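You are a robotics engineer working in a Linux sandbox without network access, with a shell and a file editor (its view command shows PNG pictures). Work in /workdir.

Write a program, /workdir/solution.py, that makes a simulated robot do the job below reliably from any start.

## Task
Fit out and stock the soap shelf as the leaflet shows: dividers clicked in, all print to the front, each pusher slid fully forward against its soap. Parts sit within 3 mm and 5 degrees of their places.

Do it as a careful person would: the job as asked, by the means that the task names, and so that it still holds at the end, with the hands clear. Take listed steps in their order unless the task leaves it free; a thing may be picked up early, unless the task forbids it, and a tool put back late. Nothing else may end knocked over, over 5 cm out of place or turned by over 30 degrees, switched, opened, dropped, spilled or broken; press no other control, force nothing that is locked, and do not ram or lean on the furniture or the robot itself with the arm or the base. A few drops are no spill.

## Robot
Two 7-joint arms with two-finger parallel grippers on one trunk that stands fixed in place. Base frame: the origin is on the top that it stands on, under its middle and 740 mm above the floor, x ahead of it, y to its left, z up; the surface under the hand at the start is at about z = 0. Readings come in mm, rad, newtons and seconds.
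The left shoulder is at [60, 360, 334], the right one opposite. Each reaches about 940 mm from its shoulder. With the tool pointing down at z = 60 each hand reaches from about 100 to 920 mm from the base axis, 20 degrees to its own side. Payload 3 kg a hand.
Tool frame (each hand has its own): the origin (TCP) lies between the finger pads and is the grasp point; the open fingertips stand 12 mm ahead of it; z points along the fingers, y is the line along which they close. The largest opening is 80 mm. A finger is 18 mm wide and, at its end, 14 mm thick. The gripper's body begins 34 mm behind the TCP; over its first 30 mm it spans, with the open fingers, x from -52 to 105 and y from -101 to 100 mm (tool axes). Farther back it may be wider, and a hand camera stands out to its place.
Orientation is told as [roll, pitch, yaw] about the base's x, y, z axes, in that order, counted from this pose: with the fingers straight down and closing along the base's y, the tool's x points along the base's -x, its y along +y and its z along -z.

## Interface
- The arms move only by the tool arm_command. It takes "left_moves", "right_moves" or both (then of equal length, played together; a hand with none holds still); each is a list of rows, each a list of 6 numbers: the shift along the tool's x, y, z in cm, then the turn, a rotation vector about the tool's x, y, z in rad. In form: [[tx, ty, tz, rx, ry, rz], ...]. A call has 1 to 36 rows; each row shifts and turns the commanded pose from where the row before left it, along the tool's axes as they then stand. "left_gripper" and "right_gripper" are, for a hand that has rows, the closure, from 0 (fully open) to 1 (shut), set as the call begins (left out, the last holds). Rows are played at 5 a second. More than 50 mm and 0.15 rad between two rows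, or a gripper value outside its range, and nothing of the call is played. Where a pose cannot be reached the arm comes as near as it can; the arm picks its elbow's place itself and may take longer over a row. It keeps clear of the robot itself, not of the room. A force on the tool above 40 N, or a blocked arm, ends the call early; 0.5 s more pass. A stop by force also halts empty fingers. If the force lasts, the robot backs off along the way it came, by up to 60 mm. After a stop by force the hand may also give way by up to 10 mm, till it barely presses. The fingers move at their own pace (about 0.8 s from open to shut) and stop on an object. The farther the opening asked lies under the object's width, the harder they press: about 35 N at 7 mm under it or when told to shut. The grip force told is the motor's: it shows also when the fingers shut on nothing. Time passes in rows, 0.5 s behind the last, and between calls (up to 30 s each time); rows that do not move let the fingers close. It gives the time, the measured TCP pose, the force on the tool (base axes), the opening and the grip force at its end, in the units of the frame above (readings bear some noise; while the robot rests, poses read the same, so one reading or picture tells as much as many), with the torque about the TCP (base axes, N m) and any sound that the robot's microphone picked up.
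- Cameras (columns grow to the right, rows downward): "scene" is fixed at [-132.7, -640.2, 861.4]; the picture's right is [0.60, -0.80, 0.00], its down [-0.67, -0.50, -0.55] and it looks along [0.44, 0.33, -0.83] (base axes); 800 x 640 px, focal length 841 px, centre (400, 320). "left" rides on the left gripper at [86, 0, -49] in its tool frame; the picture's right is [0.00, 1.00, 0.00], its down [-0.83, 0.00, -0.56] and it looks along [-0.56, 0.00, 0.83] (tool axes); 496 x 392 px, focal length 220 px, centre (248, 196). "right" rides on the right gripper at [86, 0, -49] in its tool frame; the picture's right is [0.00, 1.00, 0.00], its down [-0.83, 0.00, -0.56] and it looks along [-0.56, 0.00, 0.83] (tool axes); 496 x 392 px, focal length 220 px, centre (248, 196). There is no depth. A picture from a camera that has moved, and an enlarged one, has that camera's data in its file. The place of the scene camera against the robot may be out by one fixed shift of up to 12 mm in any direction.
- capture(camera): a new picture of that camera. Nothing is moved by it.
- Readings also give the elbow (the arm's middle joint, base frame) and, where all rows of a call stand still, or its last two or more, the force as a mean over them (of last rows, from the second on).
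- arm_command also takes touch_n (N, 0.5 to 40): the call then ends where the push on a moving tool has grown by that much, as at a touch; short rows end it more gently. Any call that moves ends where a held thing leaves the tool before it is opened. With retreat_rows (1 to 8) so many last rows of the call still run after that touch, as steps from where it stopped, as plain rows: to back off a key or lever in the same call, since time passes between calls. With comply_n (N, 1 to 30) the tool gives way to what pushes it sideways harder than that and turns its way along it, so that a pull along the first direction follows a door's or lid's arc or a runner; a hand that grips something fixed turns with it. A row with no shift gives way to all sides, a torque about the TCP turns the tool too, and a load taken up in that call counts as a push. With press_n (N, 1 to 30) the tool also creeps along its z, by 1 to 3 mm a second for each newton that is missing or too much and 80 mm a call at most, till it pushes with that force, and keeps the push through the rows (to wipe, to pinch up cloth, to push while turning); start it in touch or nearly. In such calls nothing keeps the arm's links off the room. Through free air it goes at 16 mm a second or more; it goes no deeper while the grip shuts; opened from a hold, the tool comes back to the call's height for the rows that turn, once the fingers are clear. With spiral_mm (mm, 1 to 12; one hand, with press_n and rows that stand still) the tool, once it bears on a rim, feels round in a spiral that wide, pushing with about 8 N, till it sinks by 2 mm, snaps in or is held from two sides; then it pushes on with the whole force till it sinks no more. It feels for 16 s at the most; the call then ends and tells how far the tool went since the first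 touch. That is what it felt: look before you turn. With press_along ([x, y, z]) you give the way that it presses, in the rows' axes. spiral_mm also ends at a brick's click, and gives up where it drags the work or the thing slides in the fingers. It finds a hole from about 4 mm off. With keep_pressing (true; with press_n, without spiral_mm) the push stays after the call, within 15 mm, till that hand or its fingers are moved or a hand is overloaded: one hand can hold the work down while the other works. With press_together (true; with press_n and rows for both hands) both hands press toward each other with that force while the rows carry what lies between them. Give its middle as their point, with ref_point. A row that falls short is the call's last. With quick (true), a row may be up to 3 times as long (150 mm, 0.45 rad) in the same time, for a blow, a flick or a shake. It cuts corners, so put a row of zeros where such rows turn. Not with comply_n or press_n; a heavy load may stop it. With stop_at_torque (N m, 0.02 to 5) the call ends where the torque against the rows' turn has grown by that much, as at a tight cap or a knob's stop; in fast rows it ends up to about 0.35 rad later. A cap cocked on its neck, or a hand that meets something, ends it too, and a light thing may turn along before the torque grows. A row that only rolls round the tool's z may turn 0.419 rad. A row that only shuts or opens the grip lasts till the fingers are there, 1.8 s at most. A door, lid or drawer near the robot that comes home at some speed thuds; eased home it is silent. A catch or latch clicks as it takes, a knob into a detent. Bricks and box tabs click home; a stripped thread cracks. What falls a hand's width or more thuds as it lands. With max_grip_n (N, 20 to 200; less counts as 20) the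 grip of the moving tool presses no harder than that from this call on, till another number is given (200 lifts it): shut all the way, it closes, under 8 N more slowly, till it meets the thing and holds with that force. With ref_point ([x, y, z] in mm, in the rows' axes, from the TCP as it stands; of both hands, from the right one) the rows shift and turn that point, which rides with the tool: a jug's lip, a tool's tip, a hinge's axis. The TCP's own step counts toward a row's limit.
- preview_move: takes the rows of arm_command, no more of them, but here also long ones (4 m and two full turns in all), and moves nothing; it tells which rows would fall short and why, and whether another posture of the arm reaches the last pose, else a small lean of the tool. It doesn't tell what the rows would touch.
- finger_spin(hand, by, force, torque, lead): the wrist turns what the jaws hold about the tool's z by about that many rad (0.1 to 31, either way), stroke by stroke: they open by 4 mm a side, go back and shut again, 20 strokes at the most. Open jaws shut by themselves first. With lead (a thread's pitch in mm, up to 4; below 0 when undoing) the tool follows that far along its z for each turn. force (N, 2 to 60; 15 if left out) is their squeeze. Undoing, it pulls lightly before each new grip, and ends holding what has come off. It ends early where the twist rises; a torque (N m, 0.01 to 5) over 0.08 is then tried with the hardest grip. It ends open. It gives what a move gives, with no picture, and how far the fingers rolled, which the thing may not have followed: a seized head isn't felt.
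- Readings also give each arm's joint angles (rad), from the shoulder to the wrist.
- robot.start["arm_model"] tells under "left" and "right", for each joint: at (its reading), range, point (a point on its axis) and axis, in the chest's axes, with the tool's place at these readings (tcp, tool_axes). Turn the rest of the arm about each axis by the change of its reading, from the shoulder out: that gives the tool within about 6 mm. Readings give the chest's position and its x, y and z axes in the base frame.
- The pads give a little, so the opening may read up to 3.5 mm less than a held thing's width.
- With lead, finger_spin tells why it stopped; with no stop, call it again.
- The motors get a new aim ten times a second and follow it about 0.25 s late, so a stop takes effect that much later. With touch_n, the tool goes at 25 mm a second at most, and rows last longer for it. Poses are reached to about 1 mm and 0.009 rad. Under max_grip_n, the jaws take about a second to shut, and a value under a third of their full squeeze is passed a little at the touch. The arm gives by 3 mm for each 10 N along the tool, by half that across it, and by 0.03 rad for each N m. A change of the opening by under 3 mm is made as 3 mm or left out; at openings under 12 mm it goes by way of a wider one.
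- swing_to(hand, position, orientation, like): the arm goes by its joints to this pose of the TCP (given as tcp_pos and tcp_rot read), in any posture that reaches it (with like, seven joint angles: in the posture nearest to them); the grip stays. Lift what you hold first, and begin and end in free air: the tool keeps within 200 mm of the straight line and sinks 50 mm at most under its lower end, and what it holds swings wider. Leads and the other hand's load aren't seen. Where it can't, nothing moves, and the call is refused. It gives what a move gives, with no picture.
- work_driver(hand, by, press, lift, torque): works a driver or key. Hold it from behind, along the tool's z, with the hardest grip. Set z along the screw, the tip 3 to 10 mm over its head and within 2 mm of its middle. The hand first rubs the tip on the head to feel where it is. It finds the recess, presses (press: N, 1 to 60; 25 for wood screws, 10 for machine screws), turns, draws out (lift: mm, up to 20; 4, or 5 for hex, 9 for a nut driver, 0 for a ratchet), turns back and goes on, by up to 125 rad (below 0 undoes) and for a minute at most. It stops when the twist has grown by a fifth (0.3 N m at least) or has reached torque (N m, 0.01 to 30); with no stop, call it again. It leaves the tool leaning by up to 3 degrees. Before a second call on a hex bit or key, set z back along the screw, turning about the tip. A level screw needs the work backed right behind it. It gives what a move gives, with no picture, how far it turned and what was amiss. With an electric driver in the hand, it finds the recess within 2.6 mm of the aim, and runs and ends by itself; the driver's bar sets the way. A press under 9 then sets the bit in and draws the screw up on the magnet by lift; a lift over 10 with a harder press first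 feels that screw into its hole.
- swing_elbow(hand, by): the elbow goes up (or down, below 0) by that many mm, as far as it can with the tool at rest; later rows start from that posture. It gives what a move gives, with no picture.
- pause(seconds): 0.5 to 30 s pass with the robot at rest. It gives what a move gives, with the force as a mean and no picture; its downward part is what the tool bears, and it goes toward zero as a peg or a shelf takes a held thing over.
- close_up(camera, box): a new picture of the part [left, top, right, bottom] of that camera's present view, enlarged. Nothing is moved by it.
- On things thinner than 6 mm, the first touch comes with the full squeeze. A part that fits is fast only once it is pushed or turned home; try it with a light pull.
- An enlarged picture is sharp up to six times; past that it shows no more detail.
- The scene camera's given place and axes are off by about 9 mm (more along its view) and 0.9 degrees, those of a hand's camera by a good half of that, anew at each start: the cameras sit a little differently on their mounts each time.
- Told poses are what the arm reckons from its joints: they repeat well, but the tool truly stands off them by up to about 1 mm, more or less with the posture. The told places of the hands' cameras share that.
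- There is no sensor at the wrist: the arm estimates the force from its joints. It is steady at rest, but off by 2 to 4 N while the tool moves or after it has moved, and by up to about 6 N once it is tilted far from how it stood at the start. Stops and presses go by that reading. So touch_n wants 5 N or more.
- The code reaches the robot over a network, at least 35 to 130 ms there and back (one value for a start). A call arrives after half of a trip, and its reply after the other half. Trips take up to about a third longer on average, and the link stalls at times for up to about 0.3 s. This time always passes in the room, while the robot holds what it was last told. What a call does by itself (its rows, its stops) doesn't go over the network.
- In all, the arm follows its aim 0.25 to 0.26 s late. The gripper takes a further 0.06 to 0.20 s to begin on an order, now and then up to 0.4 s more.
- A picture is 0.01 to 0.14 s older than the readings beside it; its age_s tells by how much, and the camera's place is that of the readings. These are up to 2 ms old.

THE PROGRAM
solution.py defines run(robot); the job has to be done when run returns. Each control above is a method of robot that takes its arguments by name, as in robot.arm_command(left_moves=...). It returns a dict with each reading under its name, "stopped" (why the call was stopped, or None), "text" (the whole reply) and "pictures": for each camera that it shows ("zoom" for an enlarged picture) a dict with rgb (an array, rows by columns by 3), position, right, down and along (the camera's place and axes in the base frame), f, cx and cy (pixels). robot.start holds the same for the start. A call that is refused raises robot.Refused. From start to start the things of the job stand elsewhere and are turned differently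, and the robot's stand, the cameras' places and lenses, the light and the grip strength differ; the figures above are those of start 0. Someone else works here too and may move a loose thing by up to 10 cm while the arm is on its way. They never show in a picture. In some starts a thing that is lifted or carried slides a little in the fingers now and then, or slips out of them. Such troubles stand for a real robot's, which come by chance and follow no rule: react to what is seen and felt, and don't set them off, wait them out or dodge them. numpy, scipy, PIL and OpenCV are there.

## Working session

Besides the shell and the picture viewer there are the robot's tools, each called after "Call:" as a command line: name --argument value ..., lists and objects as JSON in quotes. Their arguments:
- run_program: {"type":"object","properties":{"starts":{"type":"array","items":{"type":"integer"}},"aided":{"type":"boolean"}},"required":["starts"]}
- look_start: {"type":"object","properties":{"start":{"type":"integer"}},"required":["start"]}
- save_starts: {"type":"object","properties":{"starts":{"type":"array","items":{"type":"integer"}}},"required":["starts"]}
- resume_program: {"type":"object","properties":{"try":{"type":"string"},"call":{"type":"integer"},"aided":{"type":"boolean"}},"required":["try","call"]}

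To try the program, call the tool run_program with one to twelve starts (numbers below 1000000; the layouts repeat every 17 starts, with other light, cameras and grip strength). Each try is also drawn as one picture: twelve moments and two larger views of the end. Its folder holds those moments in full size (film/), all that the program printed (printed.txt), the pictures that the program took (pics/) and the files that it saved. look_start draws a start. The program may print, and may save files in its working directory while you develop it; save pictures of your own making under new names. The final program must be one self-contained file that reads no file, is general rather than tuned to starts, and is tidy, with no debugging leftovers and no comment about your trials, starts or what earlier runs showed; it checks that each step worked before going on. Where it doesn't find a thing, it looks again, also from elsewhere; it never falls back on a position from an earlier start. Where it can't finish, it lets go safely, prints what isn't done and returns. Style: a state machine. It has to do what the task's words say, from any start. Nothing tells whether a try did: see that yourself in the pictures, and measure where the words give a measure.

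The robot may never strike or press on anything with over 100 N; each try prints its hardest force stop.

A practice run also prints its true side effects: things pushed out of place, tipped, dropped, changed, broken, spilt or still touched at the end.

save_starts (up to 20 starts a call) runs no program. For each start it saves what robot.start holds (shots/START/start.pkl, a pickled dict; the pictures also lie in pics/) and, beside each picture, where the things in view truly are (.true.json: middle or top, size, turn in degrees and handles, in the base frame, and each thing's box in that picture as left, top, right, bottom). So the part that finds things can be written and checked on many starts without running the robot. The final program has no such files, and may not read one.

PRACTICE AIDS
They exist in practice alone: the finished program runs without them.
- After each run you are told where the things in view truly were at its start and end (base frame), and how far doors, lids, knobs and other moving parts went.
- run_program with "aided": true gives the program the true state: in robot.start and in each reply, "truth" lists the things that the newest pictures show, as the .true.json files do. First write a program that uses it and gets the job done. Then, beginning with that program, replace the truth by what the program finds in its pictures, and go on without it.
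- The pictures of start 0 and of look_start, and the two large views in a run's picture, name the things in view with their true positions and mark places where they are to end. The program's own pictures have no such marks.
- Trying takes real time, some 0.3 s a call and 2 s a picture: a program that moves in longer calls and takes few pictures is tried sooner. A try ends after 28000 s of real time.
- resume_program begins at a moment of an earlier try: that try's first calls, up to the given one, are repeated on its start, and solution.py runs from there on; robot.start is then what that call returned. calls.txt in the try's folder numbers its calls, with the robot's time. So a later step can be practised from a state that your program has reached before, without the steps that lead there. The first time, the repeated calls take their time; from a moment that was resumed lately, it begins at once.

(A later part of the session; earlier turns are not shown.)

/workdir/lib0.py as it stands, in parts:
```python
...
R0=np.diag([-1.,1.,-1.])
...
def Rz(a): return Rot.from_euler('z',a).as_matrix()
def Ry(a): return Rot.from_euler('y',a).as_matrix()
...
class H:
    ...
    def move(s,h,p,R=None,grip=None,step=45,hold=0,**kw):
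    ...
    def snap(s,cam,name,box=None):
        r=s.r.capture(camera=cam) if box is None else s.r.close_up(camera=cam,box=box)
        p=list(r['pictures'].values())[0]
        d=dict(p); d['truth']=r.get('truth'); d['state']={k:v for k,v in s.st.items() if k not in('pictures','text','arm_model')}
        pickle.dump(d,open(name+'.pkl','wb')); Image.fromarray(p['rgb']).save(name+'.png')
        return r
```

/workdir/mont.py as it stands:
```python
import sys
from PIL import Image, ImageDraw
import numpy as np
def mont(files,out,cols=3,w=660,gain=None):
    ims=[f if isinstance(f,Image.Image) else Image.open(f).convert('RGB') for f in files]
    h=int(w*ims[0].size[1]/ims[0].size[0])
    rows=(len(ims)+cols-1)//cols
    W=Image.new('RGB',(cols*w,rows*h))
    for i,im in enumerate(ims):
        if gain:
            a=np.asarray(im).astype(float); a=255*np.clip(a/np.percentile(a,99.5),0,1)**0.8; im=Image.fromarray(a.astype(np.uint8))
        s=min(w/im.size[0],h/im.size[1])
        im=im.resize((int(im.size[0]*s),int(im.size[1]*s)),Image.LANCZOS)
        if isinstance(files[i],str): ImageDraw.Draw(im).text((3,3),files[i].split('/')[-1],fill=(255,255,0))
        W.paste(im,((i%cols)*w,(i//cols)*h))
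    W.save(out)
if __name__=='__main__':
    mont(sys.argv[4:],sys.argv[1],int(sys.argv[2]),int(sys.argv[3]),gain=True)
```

```bash
cd /workdir; cat >> lib0.py <<'EOF'
CAMP=np.array([86.,0,-49])
def toolR(yaw,pitch=0.):
    # pitch>0 turns the camera toward looking straight down
    return Rz(np.radians(yaw))@Ry(np.radians(pitch))@R0
def camview(h,hand,target,dist,yaw,pitch,up=0.):
    R=toolR(yaw,pitch); al=R@np.array([-0.5623,0,0.8269]); dn=R@np.array([-0.8269,0,-0.5623])
    ray=al-up*dn; ray/=np.linalg.norm(ray)
    c=np.array(target)-ray*dist
    return h.move(hand,c-R@CAMP,R,hold=1)
def zoomat(h,cam,name,P,mag,base):
    d=np.array(P,float)-base['position']; u=base['cx']+base['f']*(d@base['right'])/(d@base['along']); v=base['cy']+base['f']*(d@base['down'])/(d@base['along'])
    W,Hh=base['rgb'].shape[1],base['rgb'].shape[0]; w=W/mag/2; hh=Hh/mag/2
    u=np.clip(u,w,W-w); v=np.clip(v,hh,Hh-hh)
    return h.snap(cam,name,[int(round(x)) for x in(u-w,v-hh,u+w,v+hh)])
EOF
cat lib0.py > solution.py; cat >> solution.py <<'EOF'
def run(robot):
    h=H(robot)
    h.move('left',[350,400,380])
    h.move('right',[450,-150,400])
    S=np.array([328,34,18.])
    k=0
    for yaw,pitch,dist in [(0,34,300),(0,0,300),(90,0,280),(-60,5,300),(45,15,280)]:
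        camview(h,'right',S,dist,yaw,pitch,0.1)
        b=h.snap('right',f's{k}')['pictures']['right']
        zoomat(h,'right',f's{k}_w',S,2,b)
        for j,(dx,dy) in enumerate([(-75,-58),(-75,58),(75,-58),(75,58)]):
            zoomat(h,'right',f's{k}_{j}',S+[dx,dy,0],4.2,b)
        k+=1
    S=np.array([321,-171,30.])
    for yaw,pitch,dist in [(15,34,280),(90,-15,280),(-60,-10,280)]:
        camview(h,'right',S,dist,yaw,pitch,0.1)
        b=h.snap('right',f's{k}')['pictures']['right']
        zoomat(h,'right',f's{k}_w',S,2.2,b)
        for j,(dx,dy) in enumerate([(-65,-17),(65,17)]):
            zoomat(h,'right',f's{k}_{j}',S+[dx,dy,0],4.,b)
        k+=1
    S=np.array([345,-345,25.])
    for yaw,pitch,dist in [(9,-10,260),(99,10,250)]:
        camview(h,'right',S,dist,yaw,pitch,0.1)
        b=h.snap('right',f's{k}')['pictures']['right']
        zoomat(h,'right',f's{k}_w',S,2,b)
        for j,(dx,dy) in enumerate([(-60,-10),(60,10)]):
            zoomat(h,'right',f's{k}_{j}',S+[dx,dy,0],4.,b)
        k+=1
    h.move('right',[400,-100,300],toolR(0))
    h.move('right',[350,-30,150],toolR(0))
    h.snap('right','f80')
    camview(h,'left',[350,-30,190],330,-90,-40,0.0)
    b=h.snap('left','g0')['pictures']['left']
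    zoomat(h,'left','g0_w',[350,-30,190],2.5,b)
    zoomat(h,'left','g0_f',[350,-30,160],6,b)
    h.move('right',[350,-30,150],toolR(90),grip=0.8,hold=4)
    h.snap('right','f16')
    zoomat(h,'left','g1_w',[350,-30,190],2,b)
    zoomat(h,'left','g1_f',[350,-30,160],6,b)
    h.move('right',[350,-30,150],toolR(0),grip=0.5,hold=4)
    h.snap('right','f40')
    h.move('right',[350,-30,150],toolR(0),grip=1.0,hold=4)
    h.snap('right','f0')
    h.snap('right','f0z',[198,250,298,330])
EOF
```

```text
(no output)
```

Call:
run_program --starts '[13]' --aided true

```text
start 13: the program ran to its end; ended at 57 s after 78 calls; force stops 0; side effects: none; picture: runs/004_start13/film.png
truly, at the start (base frame, mm): front stop middle [364.0, -342.0, 27.0], turned -81.0 degrees; rose soap ticket middle [285.0, -355.0, 21.0], turned -81.0 degrees; rose soap box middle [56.0, 208.0, 44.0], turned -166.0 degrees; rose soap box middle [269.0, 407.0, 44.0], turned -32.0 degrees; front stop middle [404.0, -335.0, 27.0], turned -81.0 degrees; lemon soap ticket middle [325.0, -348.0, 21.0], turned -81.0 degrees; lemon soap box middle [388.0, 246.0, 44.0], turned -172.0 degrees; lemon soap box middle [241.0, 312.0, 44.0], turned 116.0 degrees; front stop middle [443.0, -328.0, 27.0], turned -81.0 degrees; ocean soap ticket middle [246.0, -361.0, 21.0], turned -81.0 degrees; ocean soap box middle [164.0, 219.0, 44.0], turned 73.0 degrees; ocean soap box middle [431.0, 468.0, 44.0], turned -39.0 degrees; offer sign middle [583.0, 295.0, 82.0], turned -74.0 degrees; divider middle [307.0, -119.0, 30.0], turned -75.0 degrees; divider middle [316.0, -154.0, 30.0], turned -75.0 degrees; divider middle [326.0, -189.0, 30.0], turned -75.0 degrees
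truly, at the end (base frame, mm): front stop middle [364.0, -342.0, 27.0], turned -81.0 degrees; rose soap ticket middle [285.0, -355.0, 21.0], turned -81.0 degrees; rose soap box middle [56.0, 208.0, 44.0], turned -166.0 degrees; rose soap box middle [269.0, 407.0, 44.0], turned -32.0 degrees; front stop middle [404.0, -335.0, 27.0], turned -81.0 degrees; lemon soap ticket middle [325.0, -348.0, 21.0], turned -81.0 degrees; lemon soap box middle [388.0, 246.0, 44.0], turned -172.0 degrees; lemon soap box middle [241.0, 312.0, 44.0], turned 116.0 degrees; front stop middle [443.0, -328.0, 27.0], turned -81.0 degrees; ocean soap ticket middle [246.0, -361.0, 21.0], turned -81.0 degrees; ocean soap box middle [164.0, 219.0, 44.0], turned 73.0 degrees; offer sign middle [583.0, 295.0, 82.0], turned -74.0 degrees; divider middle [307.0, -119.0, 30.0], turned -75.0 degrees; divider middle [316.0, -154.0, 30.0], turned -75.0 degrees; divider middle [326.0, -189.0, 30.0], turned -75.0 degrees; divider middle [335.0, -224.0, 30.0], turned -75.0 degrees
move left [350. 400. 380.] -> [349.8 399.4 379.5] rot err [-0.    -0.002  0.   ] None F [1.0, -0.1, -0.4] w 80.1 t 1.9
move right [ 450. -150.  400.] -> [ 450.2 -149.8  400.4] rot err [ 0.    -0.002 -0.002] None F [-0.5, 2.3, 0.1] w 80.1 t 3.7
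move right [400.6  34.  227.9] -> [399.9  34.2 227.5] rot err [-0.004  0.007  0.005] None F [-0.1, 0.9, 1.9] w 80.1 t 5.7
move right [270.8  34.  232.6] -> [270.9  33.6 232.8] rot err [ 0.005 -0.005 -0.002] None F [1.3, 1.7, 0.3] w 80.1 t 8.8
move right [328.  -13.6 215.1] -> [328.2 -13.2 214.6] rot err [-0.001  0.002 -0.002] None F [-1.0, 1.6, 0.8] w 80.1 t 13.2
move right [308.9  67.1 236.8] -> [308.9  67.5 236.6] rot err [-0.001 -0.002  0.   ] None F [0.2, 1.1, 0.3] w 80.1 t 19.0
move right [331.5  37.5 220.7] -> [332.1  37.4 220.3] rot err [-0.     0.003  0.003] None F [-1.5, 1.6, 0.8] w 80.1 t 23.8
move right [ 389.3 -152.7  220. ] -> [ 388.3 -153.3  220.1] rot err [ 0.004 -0.    -0.007] None F [-0.5, 0.4, 0.3] w 80.1 t 26.8
move right [ 321. -268.  208.] -> [ 321.5 -267.7  208.8] rot err [-0.006 -0.004  0.004] None F [0.8, 1.8, 2.2] w 80.1 t 31.1
move right [ 280.4 -100.7  215.8] -> [ 315.  -242.7  209.5] rot err [ 0.02  -0.096  2.212] None F [1.8, 2.3, 1.7] w 80.1 t 33.3
move right [ 277.2 -355.7  195.1] -> [ 314.9 -242.6  209.5] rot err [ 0.06  -0.057  1.011] None F [1.8, 2.4, 1.7] w 80.1 t 34.9
move right [ 345.5 -348.1  198.9] -> [ 328.  -287.4  204.7] rot err [ 0.251 -0.017 -0.313] None F [-0.6, 2.0, 2.1] w 80.1 t 36.9
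move right [ 400. -100.  300.] -> [400.4 -99.6 299.5] rot err [-0.01  -0.003 -0.011] None F [-1.6, 2.6, 0.6] w 80.1 t 40.6
move right [350. -30. 150.] -> [349.4 -30.1 150.3] rot err [0.005 0.004 0.007] None F [0.1, 0.4, 0.6] w 80.1 t 42.1
move left [350.  190.2 297.5] -> [350.2 190.3 297.3] rot err [-0.002  0.    -0.001] None F [2.5, -1.3, -0.1] w 80.1 t 45.6
move right [350. -30. 150.] -> [349.5 -30.  150.3] rot err [ 0.002 -0.004 -0.002] None F [-0.8, 2.7, 1.1] w 15.8 t 50.2
move right [350. -30. 150.] -> [349.5 -30.1 151. ] rot err [-0.005  0.     0.   ] None F [-0.3, 0.9, 0.1] w 39.8 t 54.6
move right [350. -30. 150.] -> [350.1 -29.9 149.5] rot err [ 0.003  0.002 -0.   ] None F [0.0, 1.9, 0.8] w 0.0 t 56.4
```

```bash
cd /workdir; R=runs/004_start13; python3 mont.py v/a.png 4 496 $R/s0.png $R/s0_w.png $R/s0_0.png $R/s0_2.png $R/s2.png $R/s2_w.png $R/s2_0.png $R/s2_2.png $R/s3.png $R/s3_w.png $R/s3_1.png $R/s3_3.png;  python3 mont.py v/b.png 4 496 $R/s5_w.png $R/s5_0.png $R/s5_1.png $R/s6.png $R/s6_w.png $R/s6_0.png $R/s6_1.png $R/g0_w.png $R/g0_f.png $R/g1_w.png $R/g1_f.png $R/f80.png $R/f40.png $R/f16.png $R/f0.png $R/f0z.png
```

```text
(no output)
```

View /workdir/v/a.png

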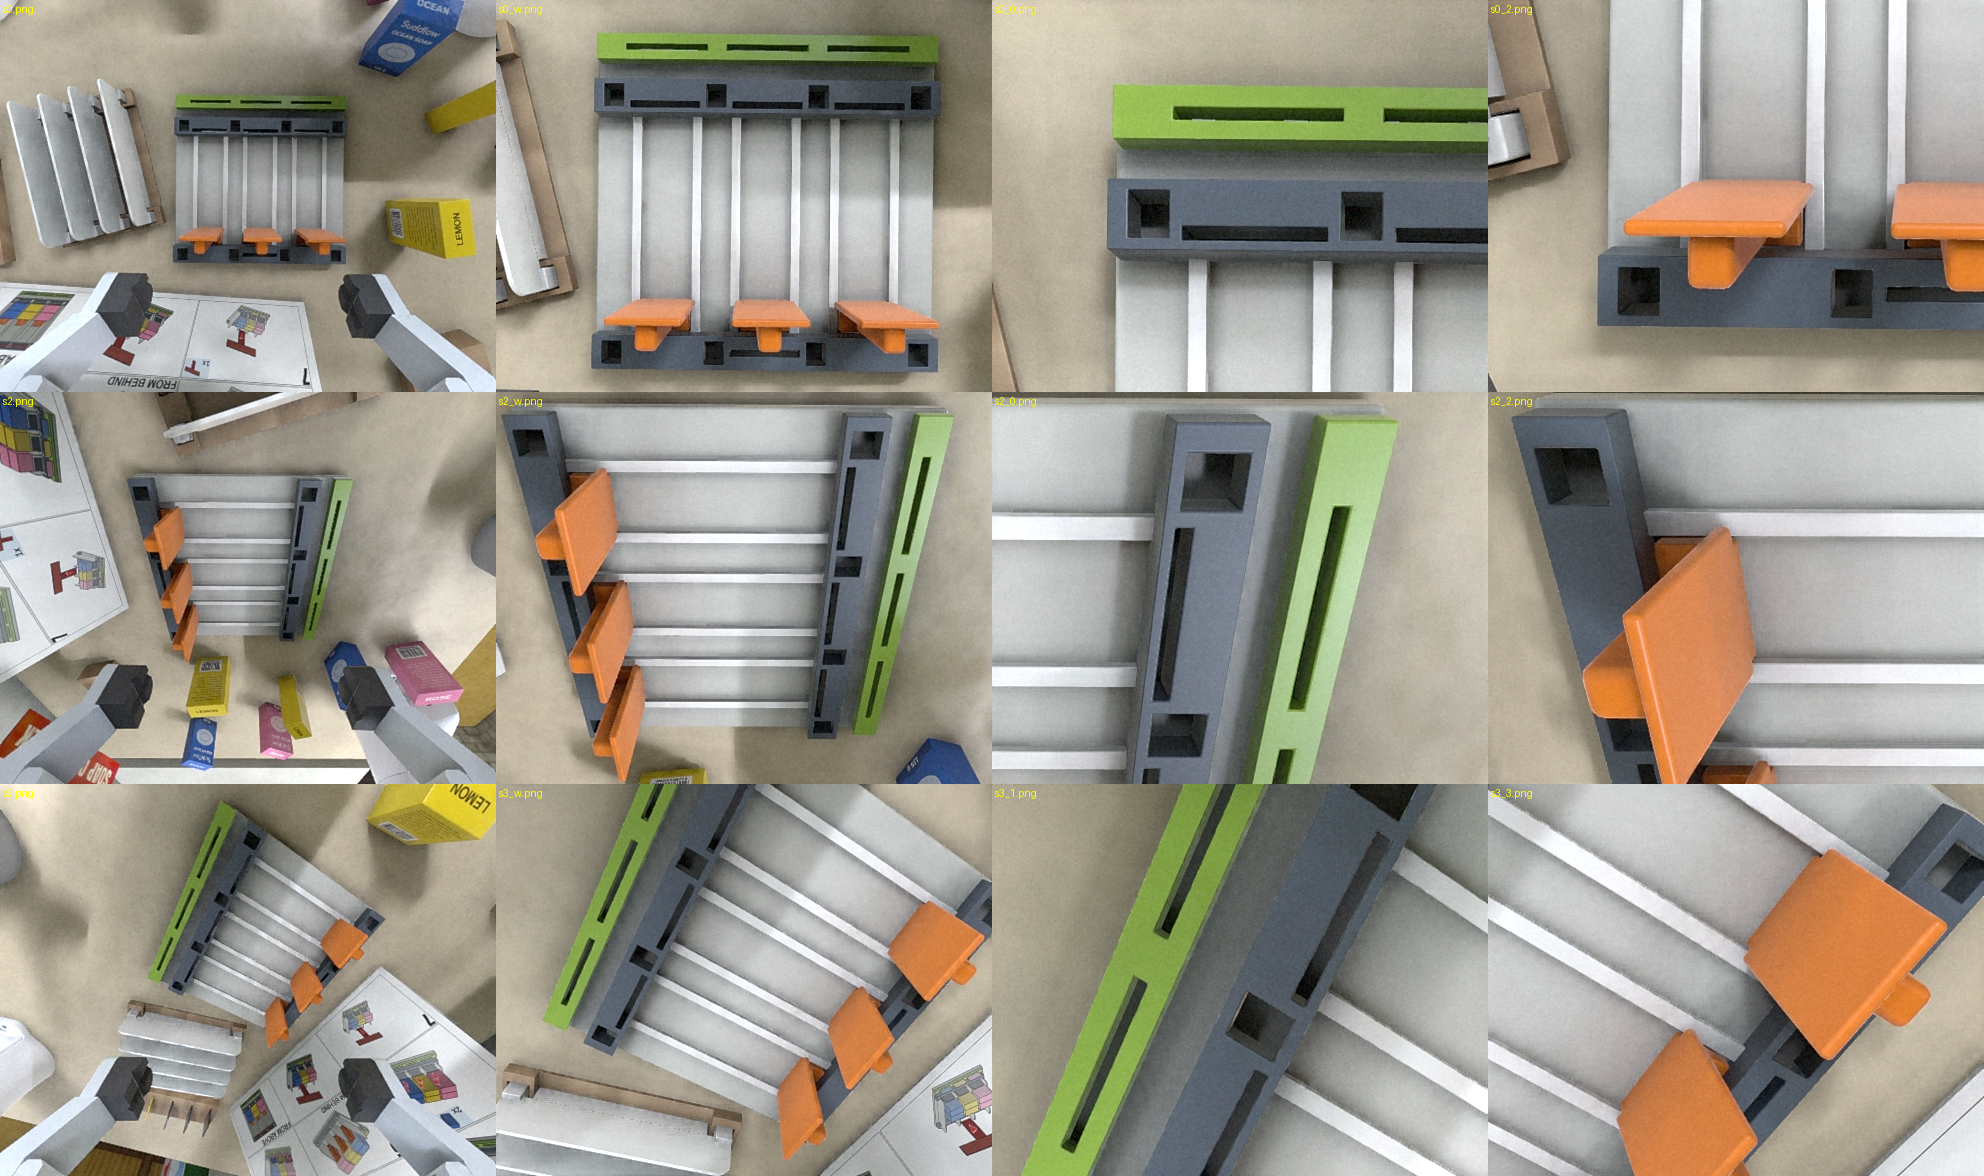

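View /workdir/v/b.png

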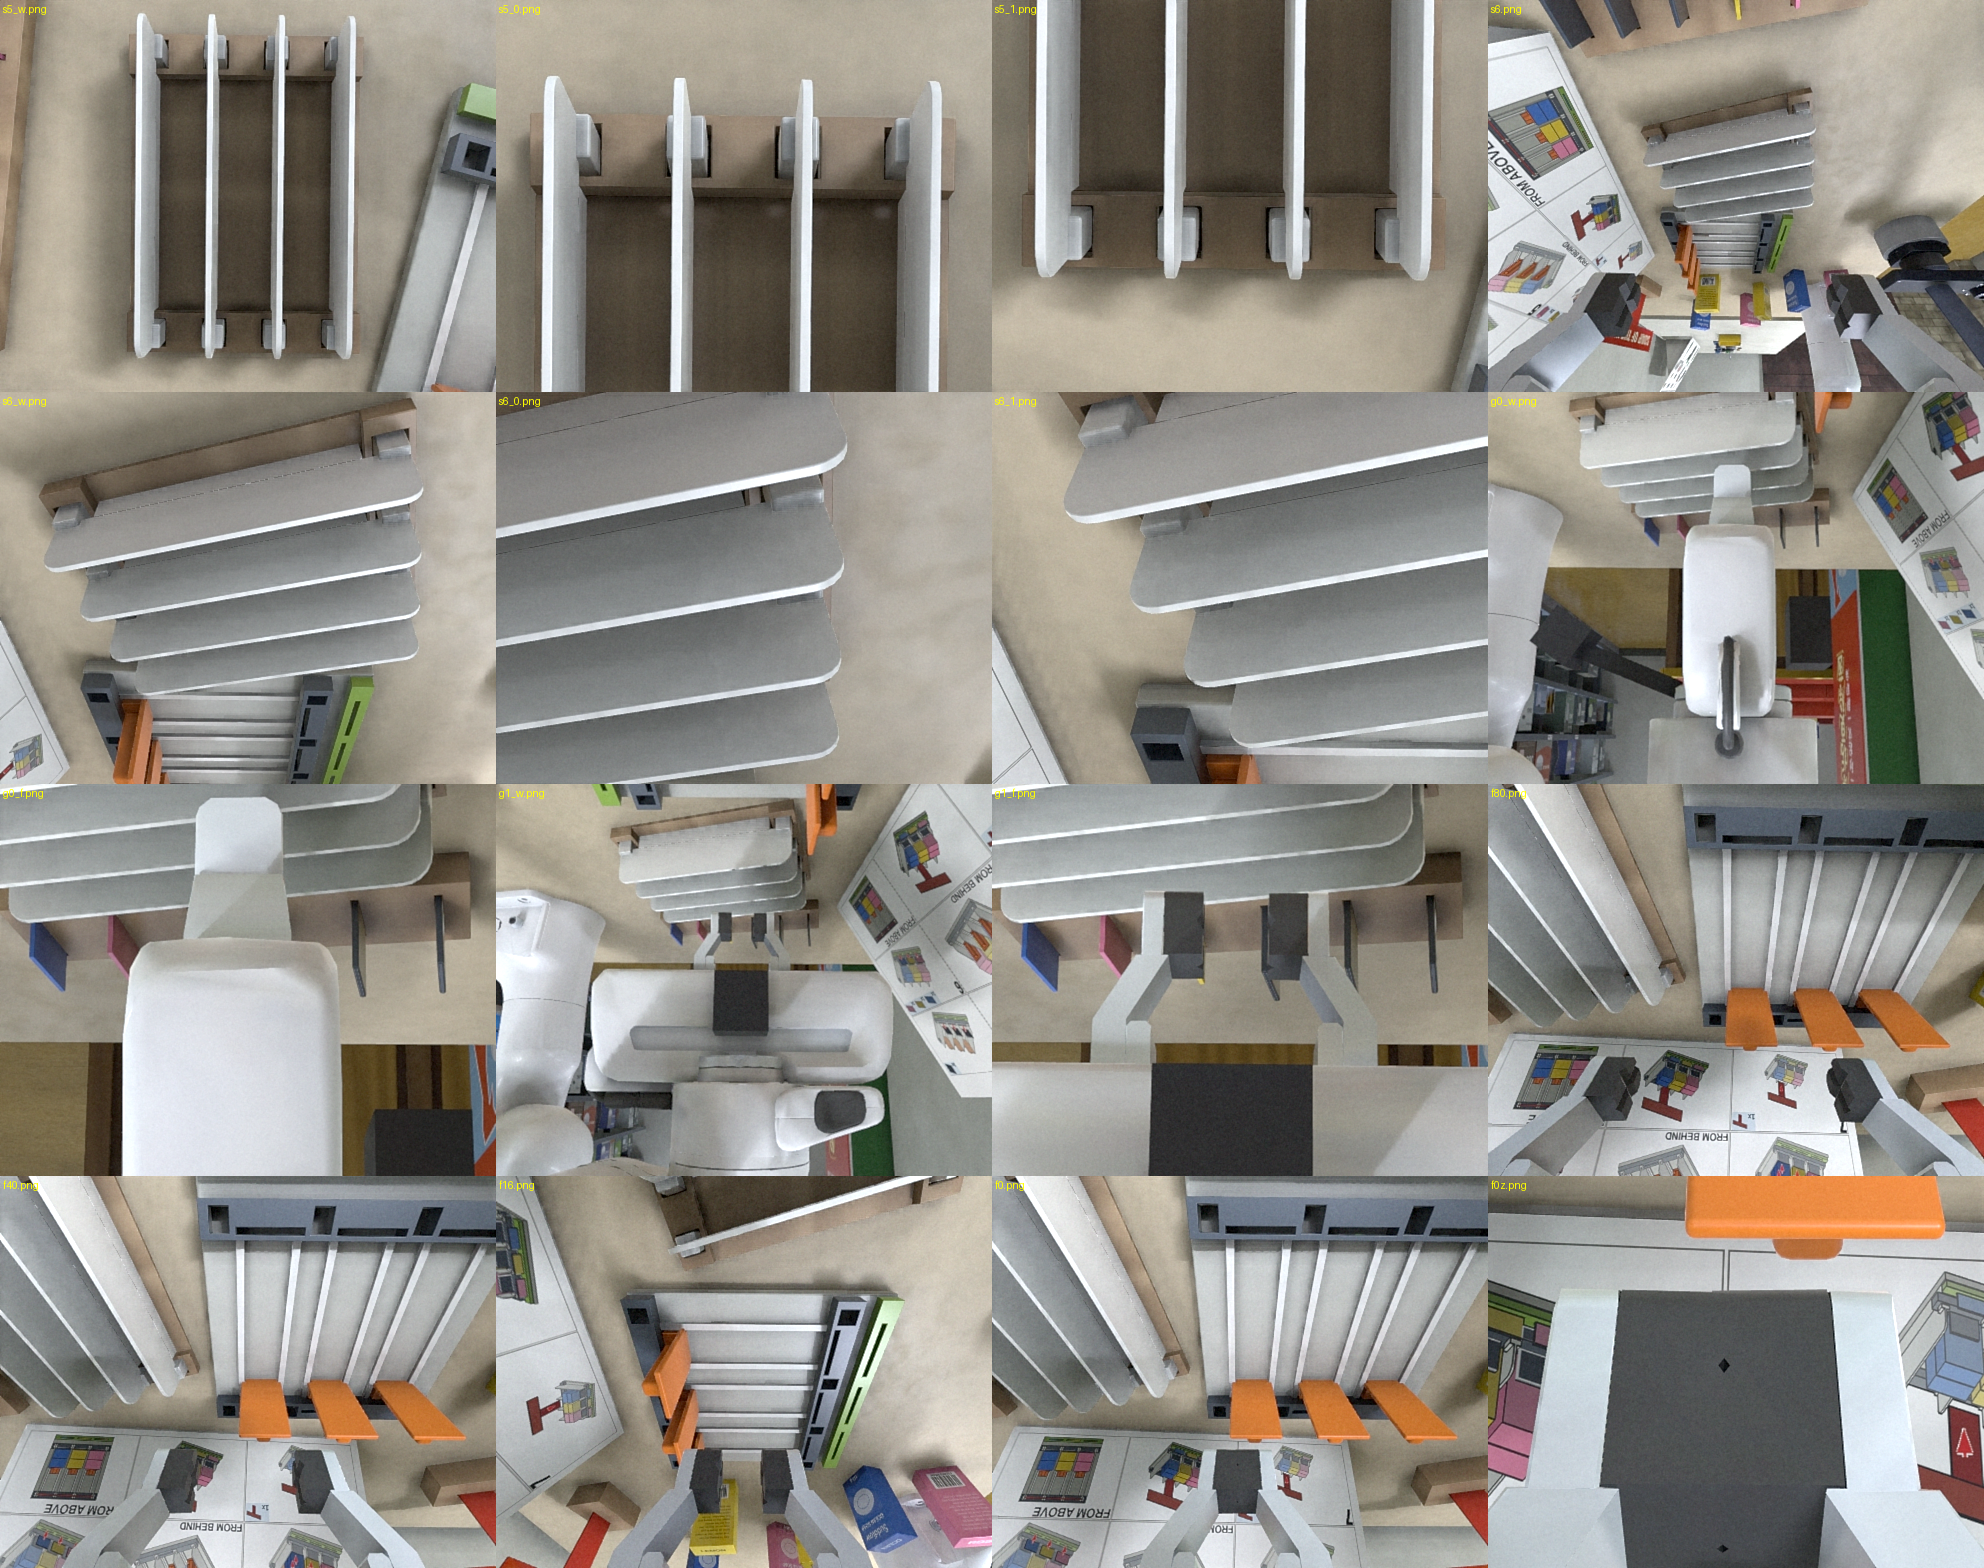

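```bash
cd /workdir; cat > met.py <<'EOF'
import numpy as np, pickle, cv2
from scipy.spatial.transform import Rotation as Rot
from PIL import Image, ImageDraw
def rot(v): return cv2.Rodrigues(np.asarray(v,float))[0]
class V:
    def __init__(s,f,cam='right'):
        d=pickle.load(open(f,'rb')); s.d=d; s.name=f.split('/')[-1][:-4]; s.cam=cam
        s.rgb=d['rgb']; s.img=np.sqrt(cv2.GaussianBlur(d['rgb'].astype(np.float32),(0,0),0.7)+4)
        U,_,Vt=np.linalg.svd(np.column_stack([d['right'],d['down'],d['along']])); s.R0=U@Vt; s.p0=np.array(d['position'],float)
        s.f,s.c=d['f'],np.array([d['cx'],d['cy']])-0.5; s.set(np.zeros(6))
    def set(s,dl): s.R=s.R0@rot(dl[3:6]); s.p=s.p0+s.R0@dl[:3]
    def proj(s,P):
        q=(np.asarray(P,float)-s.p)@s.R; return q[...,:2]/q[...,2:]*s.f+s.c
    def ray(s,uv): return s.R@np.r_[(np.array(uv)-s.c)/s.f,1]
    def bp(s,uv,z):
        r=s.ray(uv); return s.p+r*(z-s.p[2])/r[2]
def ortho(v,o,ax,ay,nx,ny,res,grid=10):
    xs=np.arange(nx[0],nx[1],res); ys=np.arange(ny[0],ny[1],res)
    P=np.array(o)+xs[None,:,None]*np.array(ax)+ys[:,None,None]*np.array(ay)
    uv=v.proj(P).astype(np.float32); a=cv2.remap(v.rgb,uv[...,0],uv[...,1],cv2.INTER_CUBIC).astype(float)
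    a=255*np.clip(a/np.percentile(a,99.5),0,1)**0.7
    im=Image.fromarray(a.astype(np.uint8)); d=ImageDraw.Draw(im,'RGBA')
    if grid:
        for g in range(int(np.ceil(nx[0]/grid))*grid,int(nx[1]),grid):
            d.line([((g-nx[0])/res,0),((g-nx[0])/res,len(ys))],fill=(255,0,0,70)); d.text(((g-nx[0])/res+1,0),str(g),fill=(255,0,0,255))
        for g in range(int(np.ceil(ny[0]/grid))*grid,int(ny[1]),grid):
            d.line([(0,(g-ny[0])/res),(len(xs),(g-ny[0])/res)],fill=(255,0,0,70)); d.text((0,(g-ny[0])/res+1),str(g),fill=(255,0,0,255))
    return im
EOF
python3 -c "
from met import *
R='runs/004_start13/'
v=V(R+'s0_w.pkl')
ortho(v,[328,34,18],[1,0,0],[0,-1,0],(-125,125),(-125,125),0.2).save('v/a.png')
"
```

```text
(no output)
```

View /workdir/v/a.png

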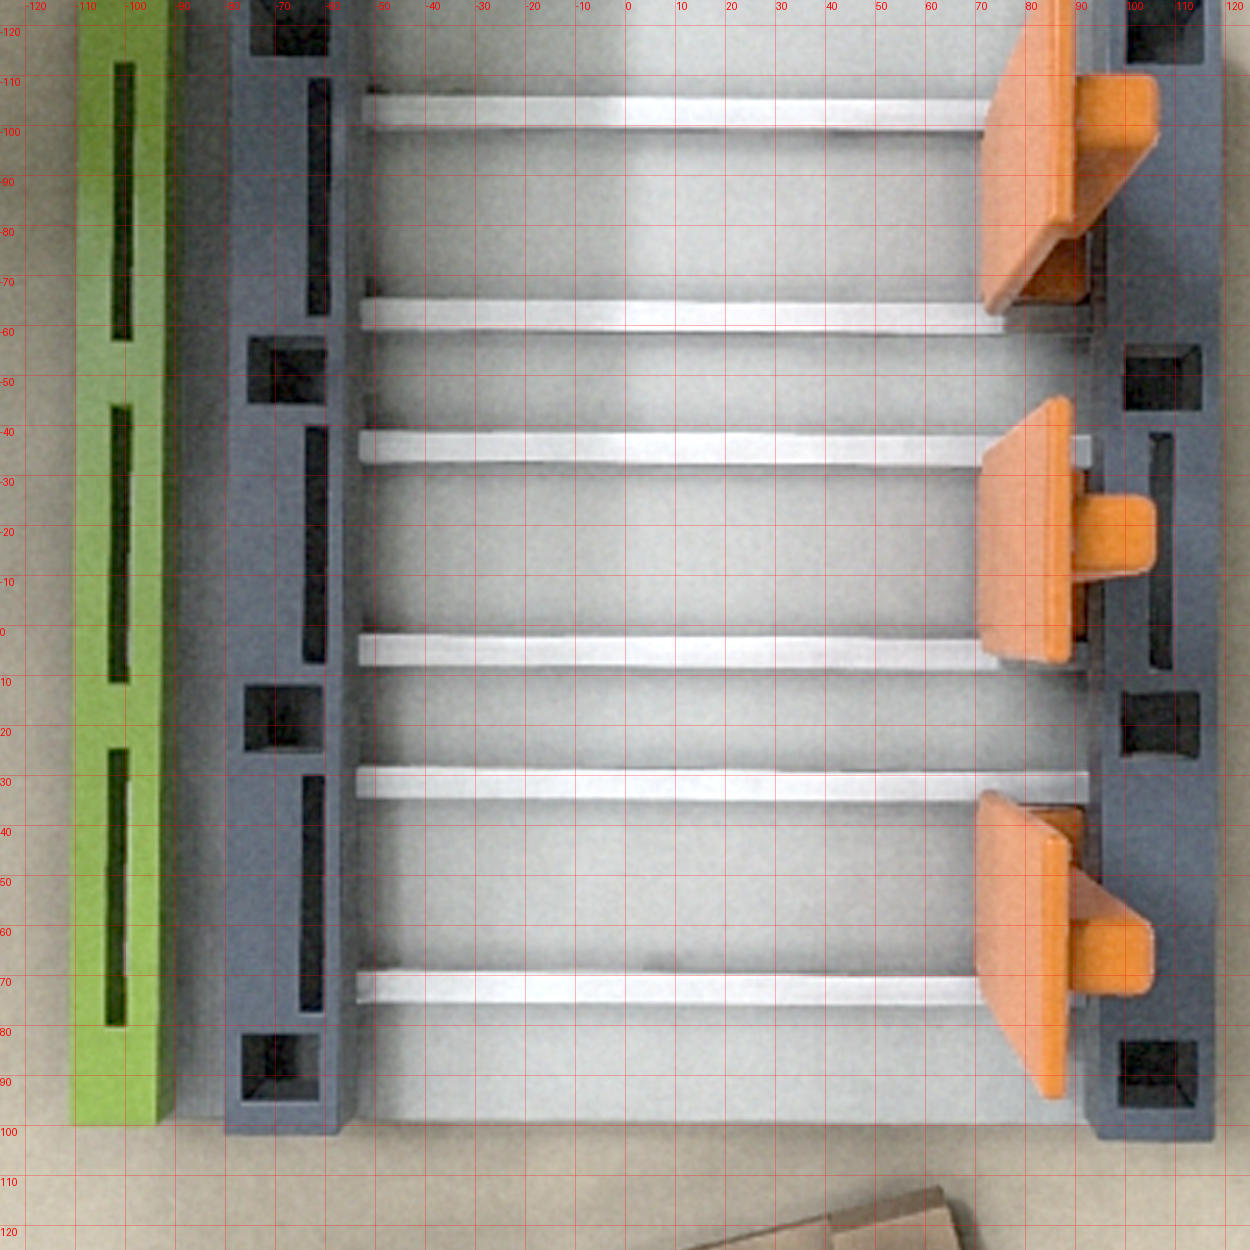

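```bash
cd /workdir; cat > m1.py <<'EOF'
from met import *
from scipy.optimize import least_squares
R='runs/004_start13/'
vs={n:V(R+n+'.pkl') for n in['s0_w','s2_w','s3_w']}
off={'s0_w':(496,0),'s2_w':(496,392),'s3_w':(496,784)}
obs=[('s0_w','gf',-1,597,34),('s0_w','gf',1,939,37)]+[('s0_w','f',k-1.5,u,v) for k,(u,v) in enumerate([(613,95),(716,96),(818,97),(920,98)])]+[('s0_w','r',k-1.5,u,v) for k,(u,v) in enumerate([(610,352),(713,353),(816,354),(918,355)])]
obs+=[('s2_w','r',-1.5,528,443),('s2_w','gf',-1,954,416)]+[('s2_w','f',k-1.5,u,v) for k,(u,v) in enumerate([(864,445),(847,566),(833,657),(822,728)])]
obs+=[('s3_w','gf',-1,543,1016)]+[('s3_w','f',k-1.5,u,v) for k,(u,v) in enumerate([(604,1036),(642,958),(688,860)])]
def res(x):
    r=[]
    for v in vs.values(): v.set(x[:6])
    for n,t,k,u,w in obs:
        P={'f':[-x[9],k*x[10],x[11]],'r':[x[9],k*x[10],x[11]],'gf':[x[12],k*x[13],x[14]]}[t]
        r+=list(vs[n].proj(rot([0,0,x[8]])@P+[x[6],x[7],0])-[u-off[n][0],w-off[n][1]])
    return np.r_[r,x[:3]/5,x[3:6]/0.01]
s=least_squares(res,[0]*6+[344,45,0,82,66,28,-125,110,22]); print(np.round(s.x,4),np.round(s.fun,1)); np.save('v/x0.npy',s.x)
x=s.x; Q=rot([0,0,x[8]])
ortho(vs['s0_w'],[x[6],x[7],x[11]],Q[:,0],-Q[:,1],(-135,115),(-125,125),0.2).save('v/a.png')
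EOF
python3 m1.py
```

```text
[ 2.592200e+00 -1.156100e+00  3.537500e+00 -8.100000e-03 -1.800000e-03
 -1.090000e-02  3.495100e+02  5.078410e+01  3.000000e-03  8.433820e+01
  6.739800e+01  2.539600e+01 -1.272582e+02  1.136277e+02  1.939240e+01] [ 0.2 -0.5 -1.2 -0.7 -0.3  0.1 -0.6  0.   0.4 -0.   1.7 -0.1  0.4 -0.1
 -0.2  0.2 -0.6  0.4  0.3  0.7  0.9  0.5 -1.5 -0.6  0.6 -0.4 -0.5  0.6
  0.1  0.2  0.7 -0.9 -1.4  1.  -0.9 -1.2 -0.  -1.   1.7  1.4  0.5 -0.2
  0.7 -0.8 -0.2 -1.1]
```

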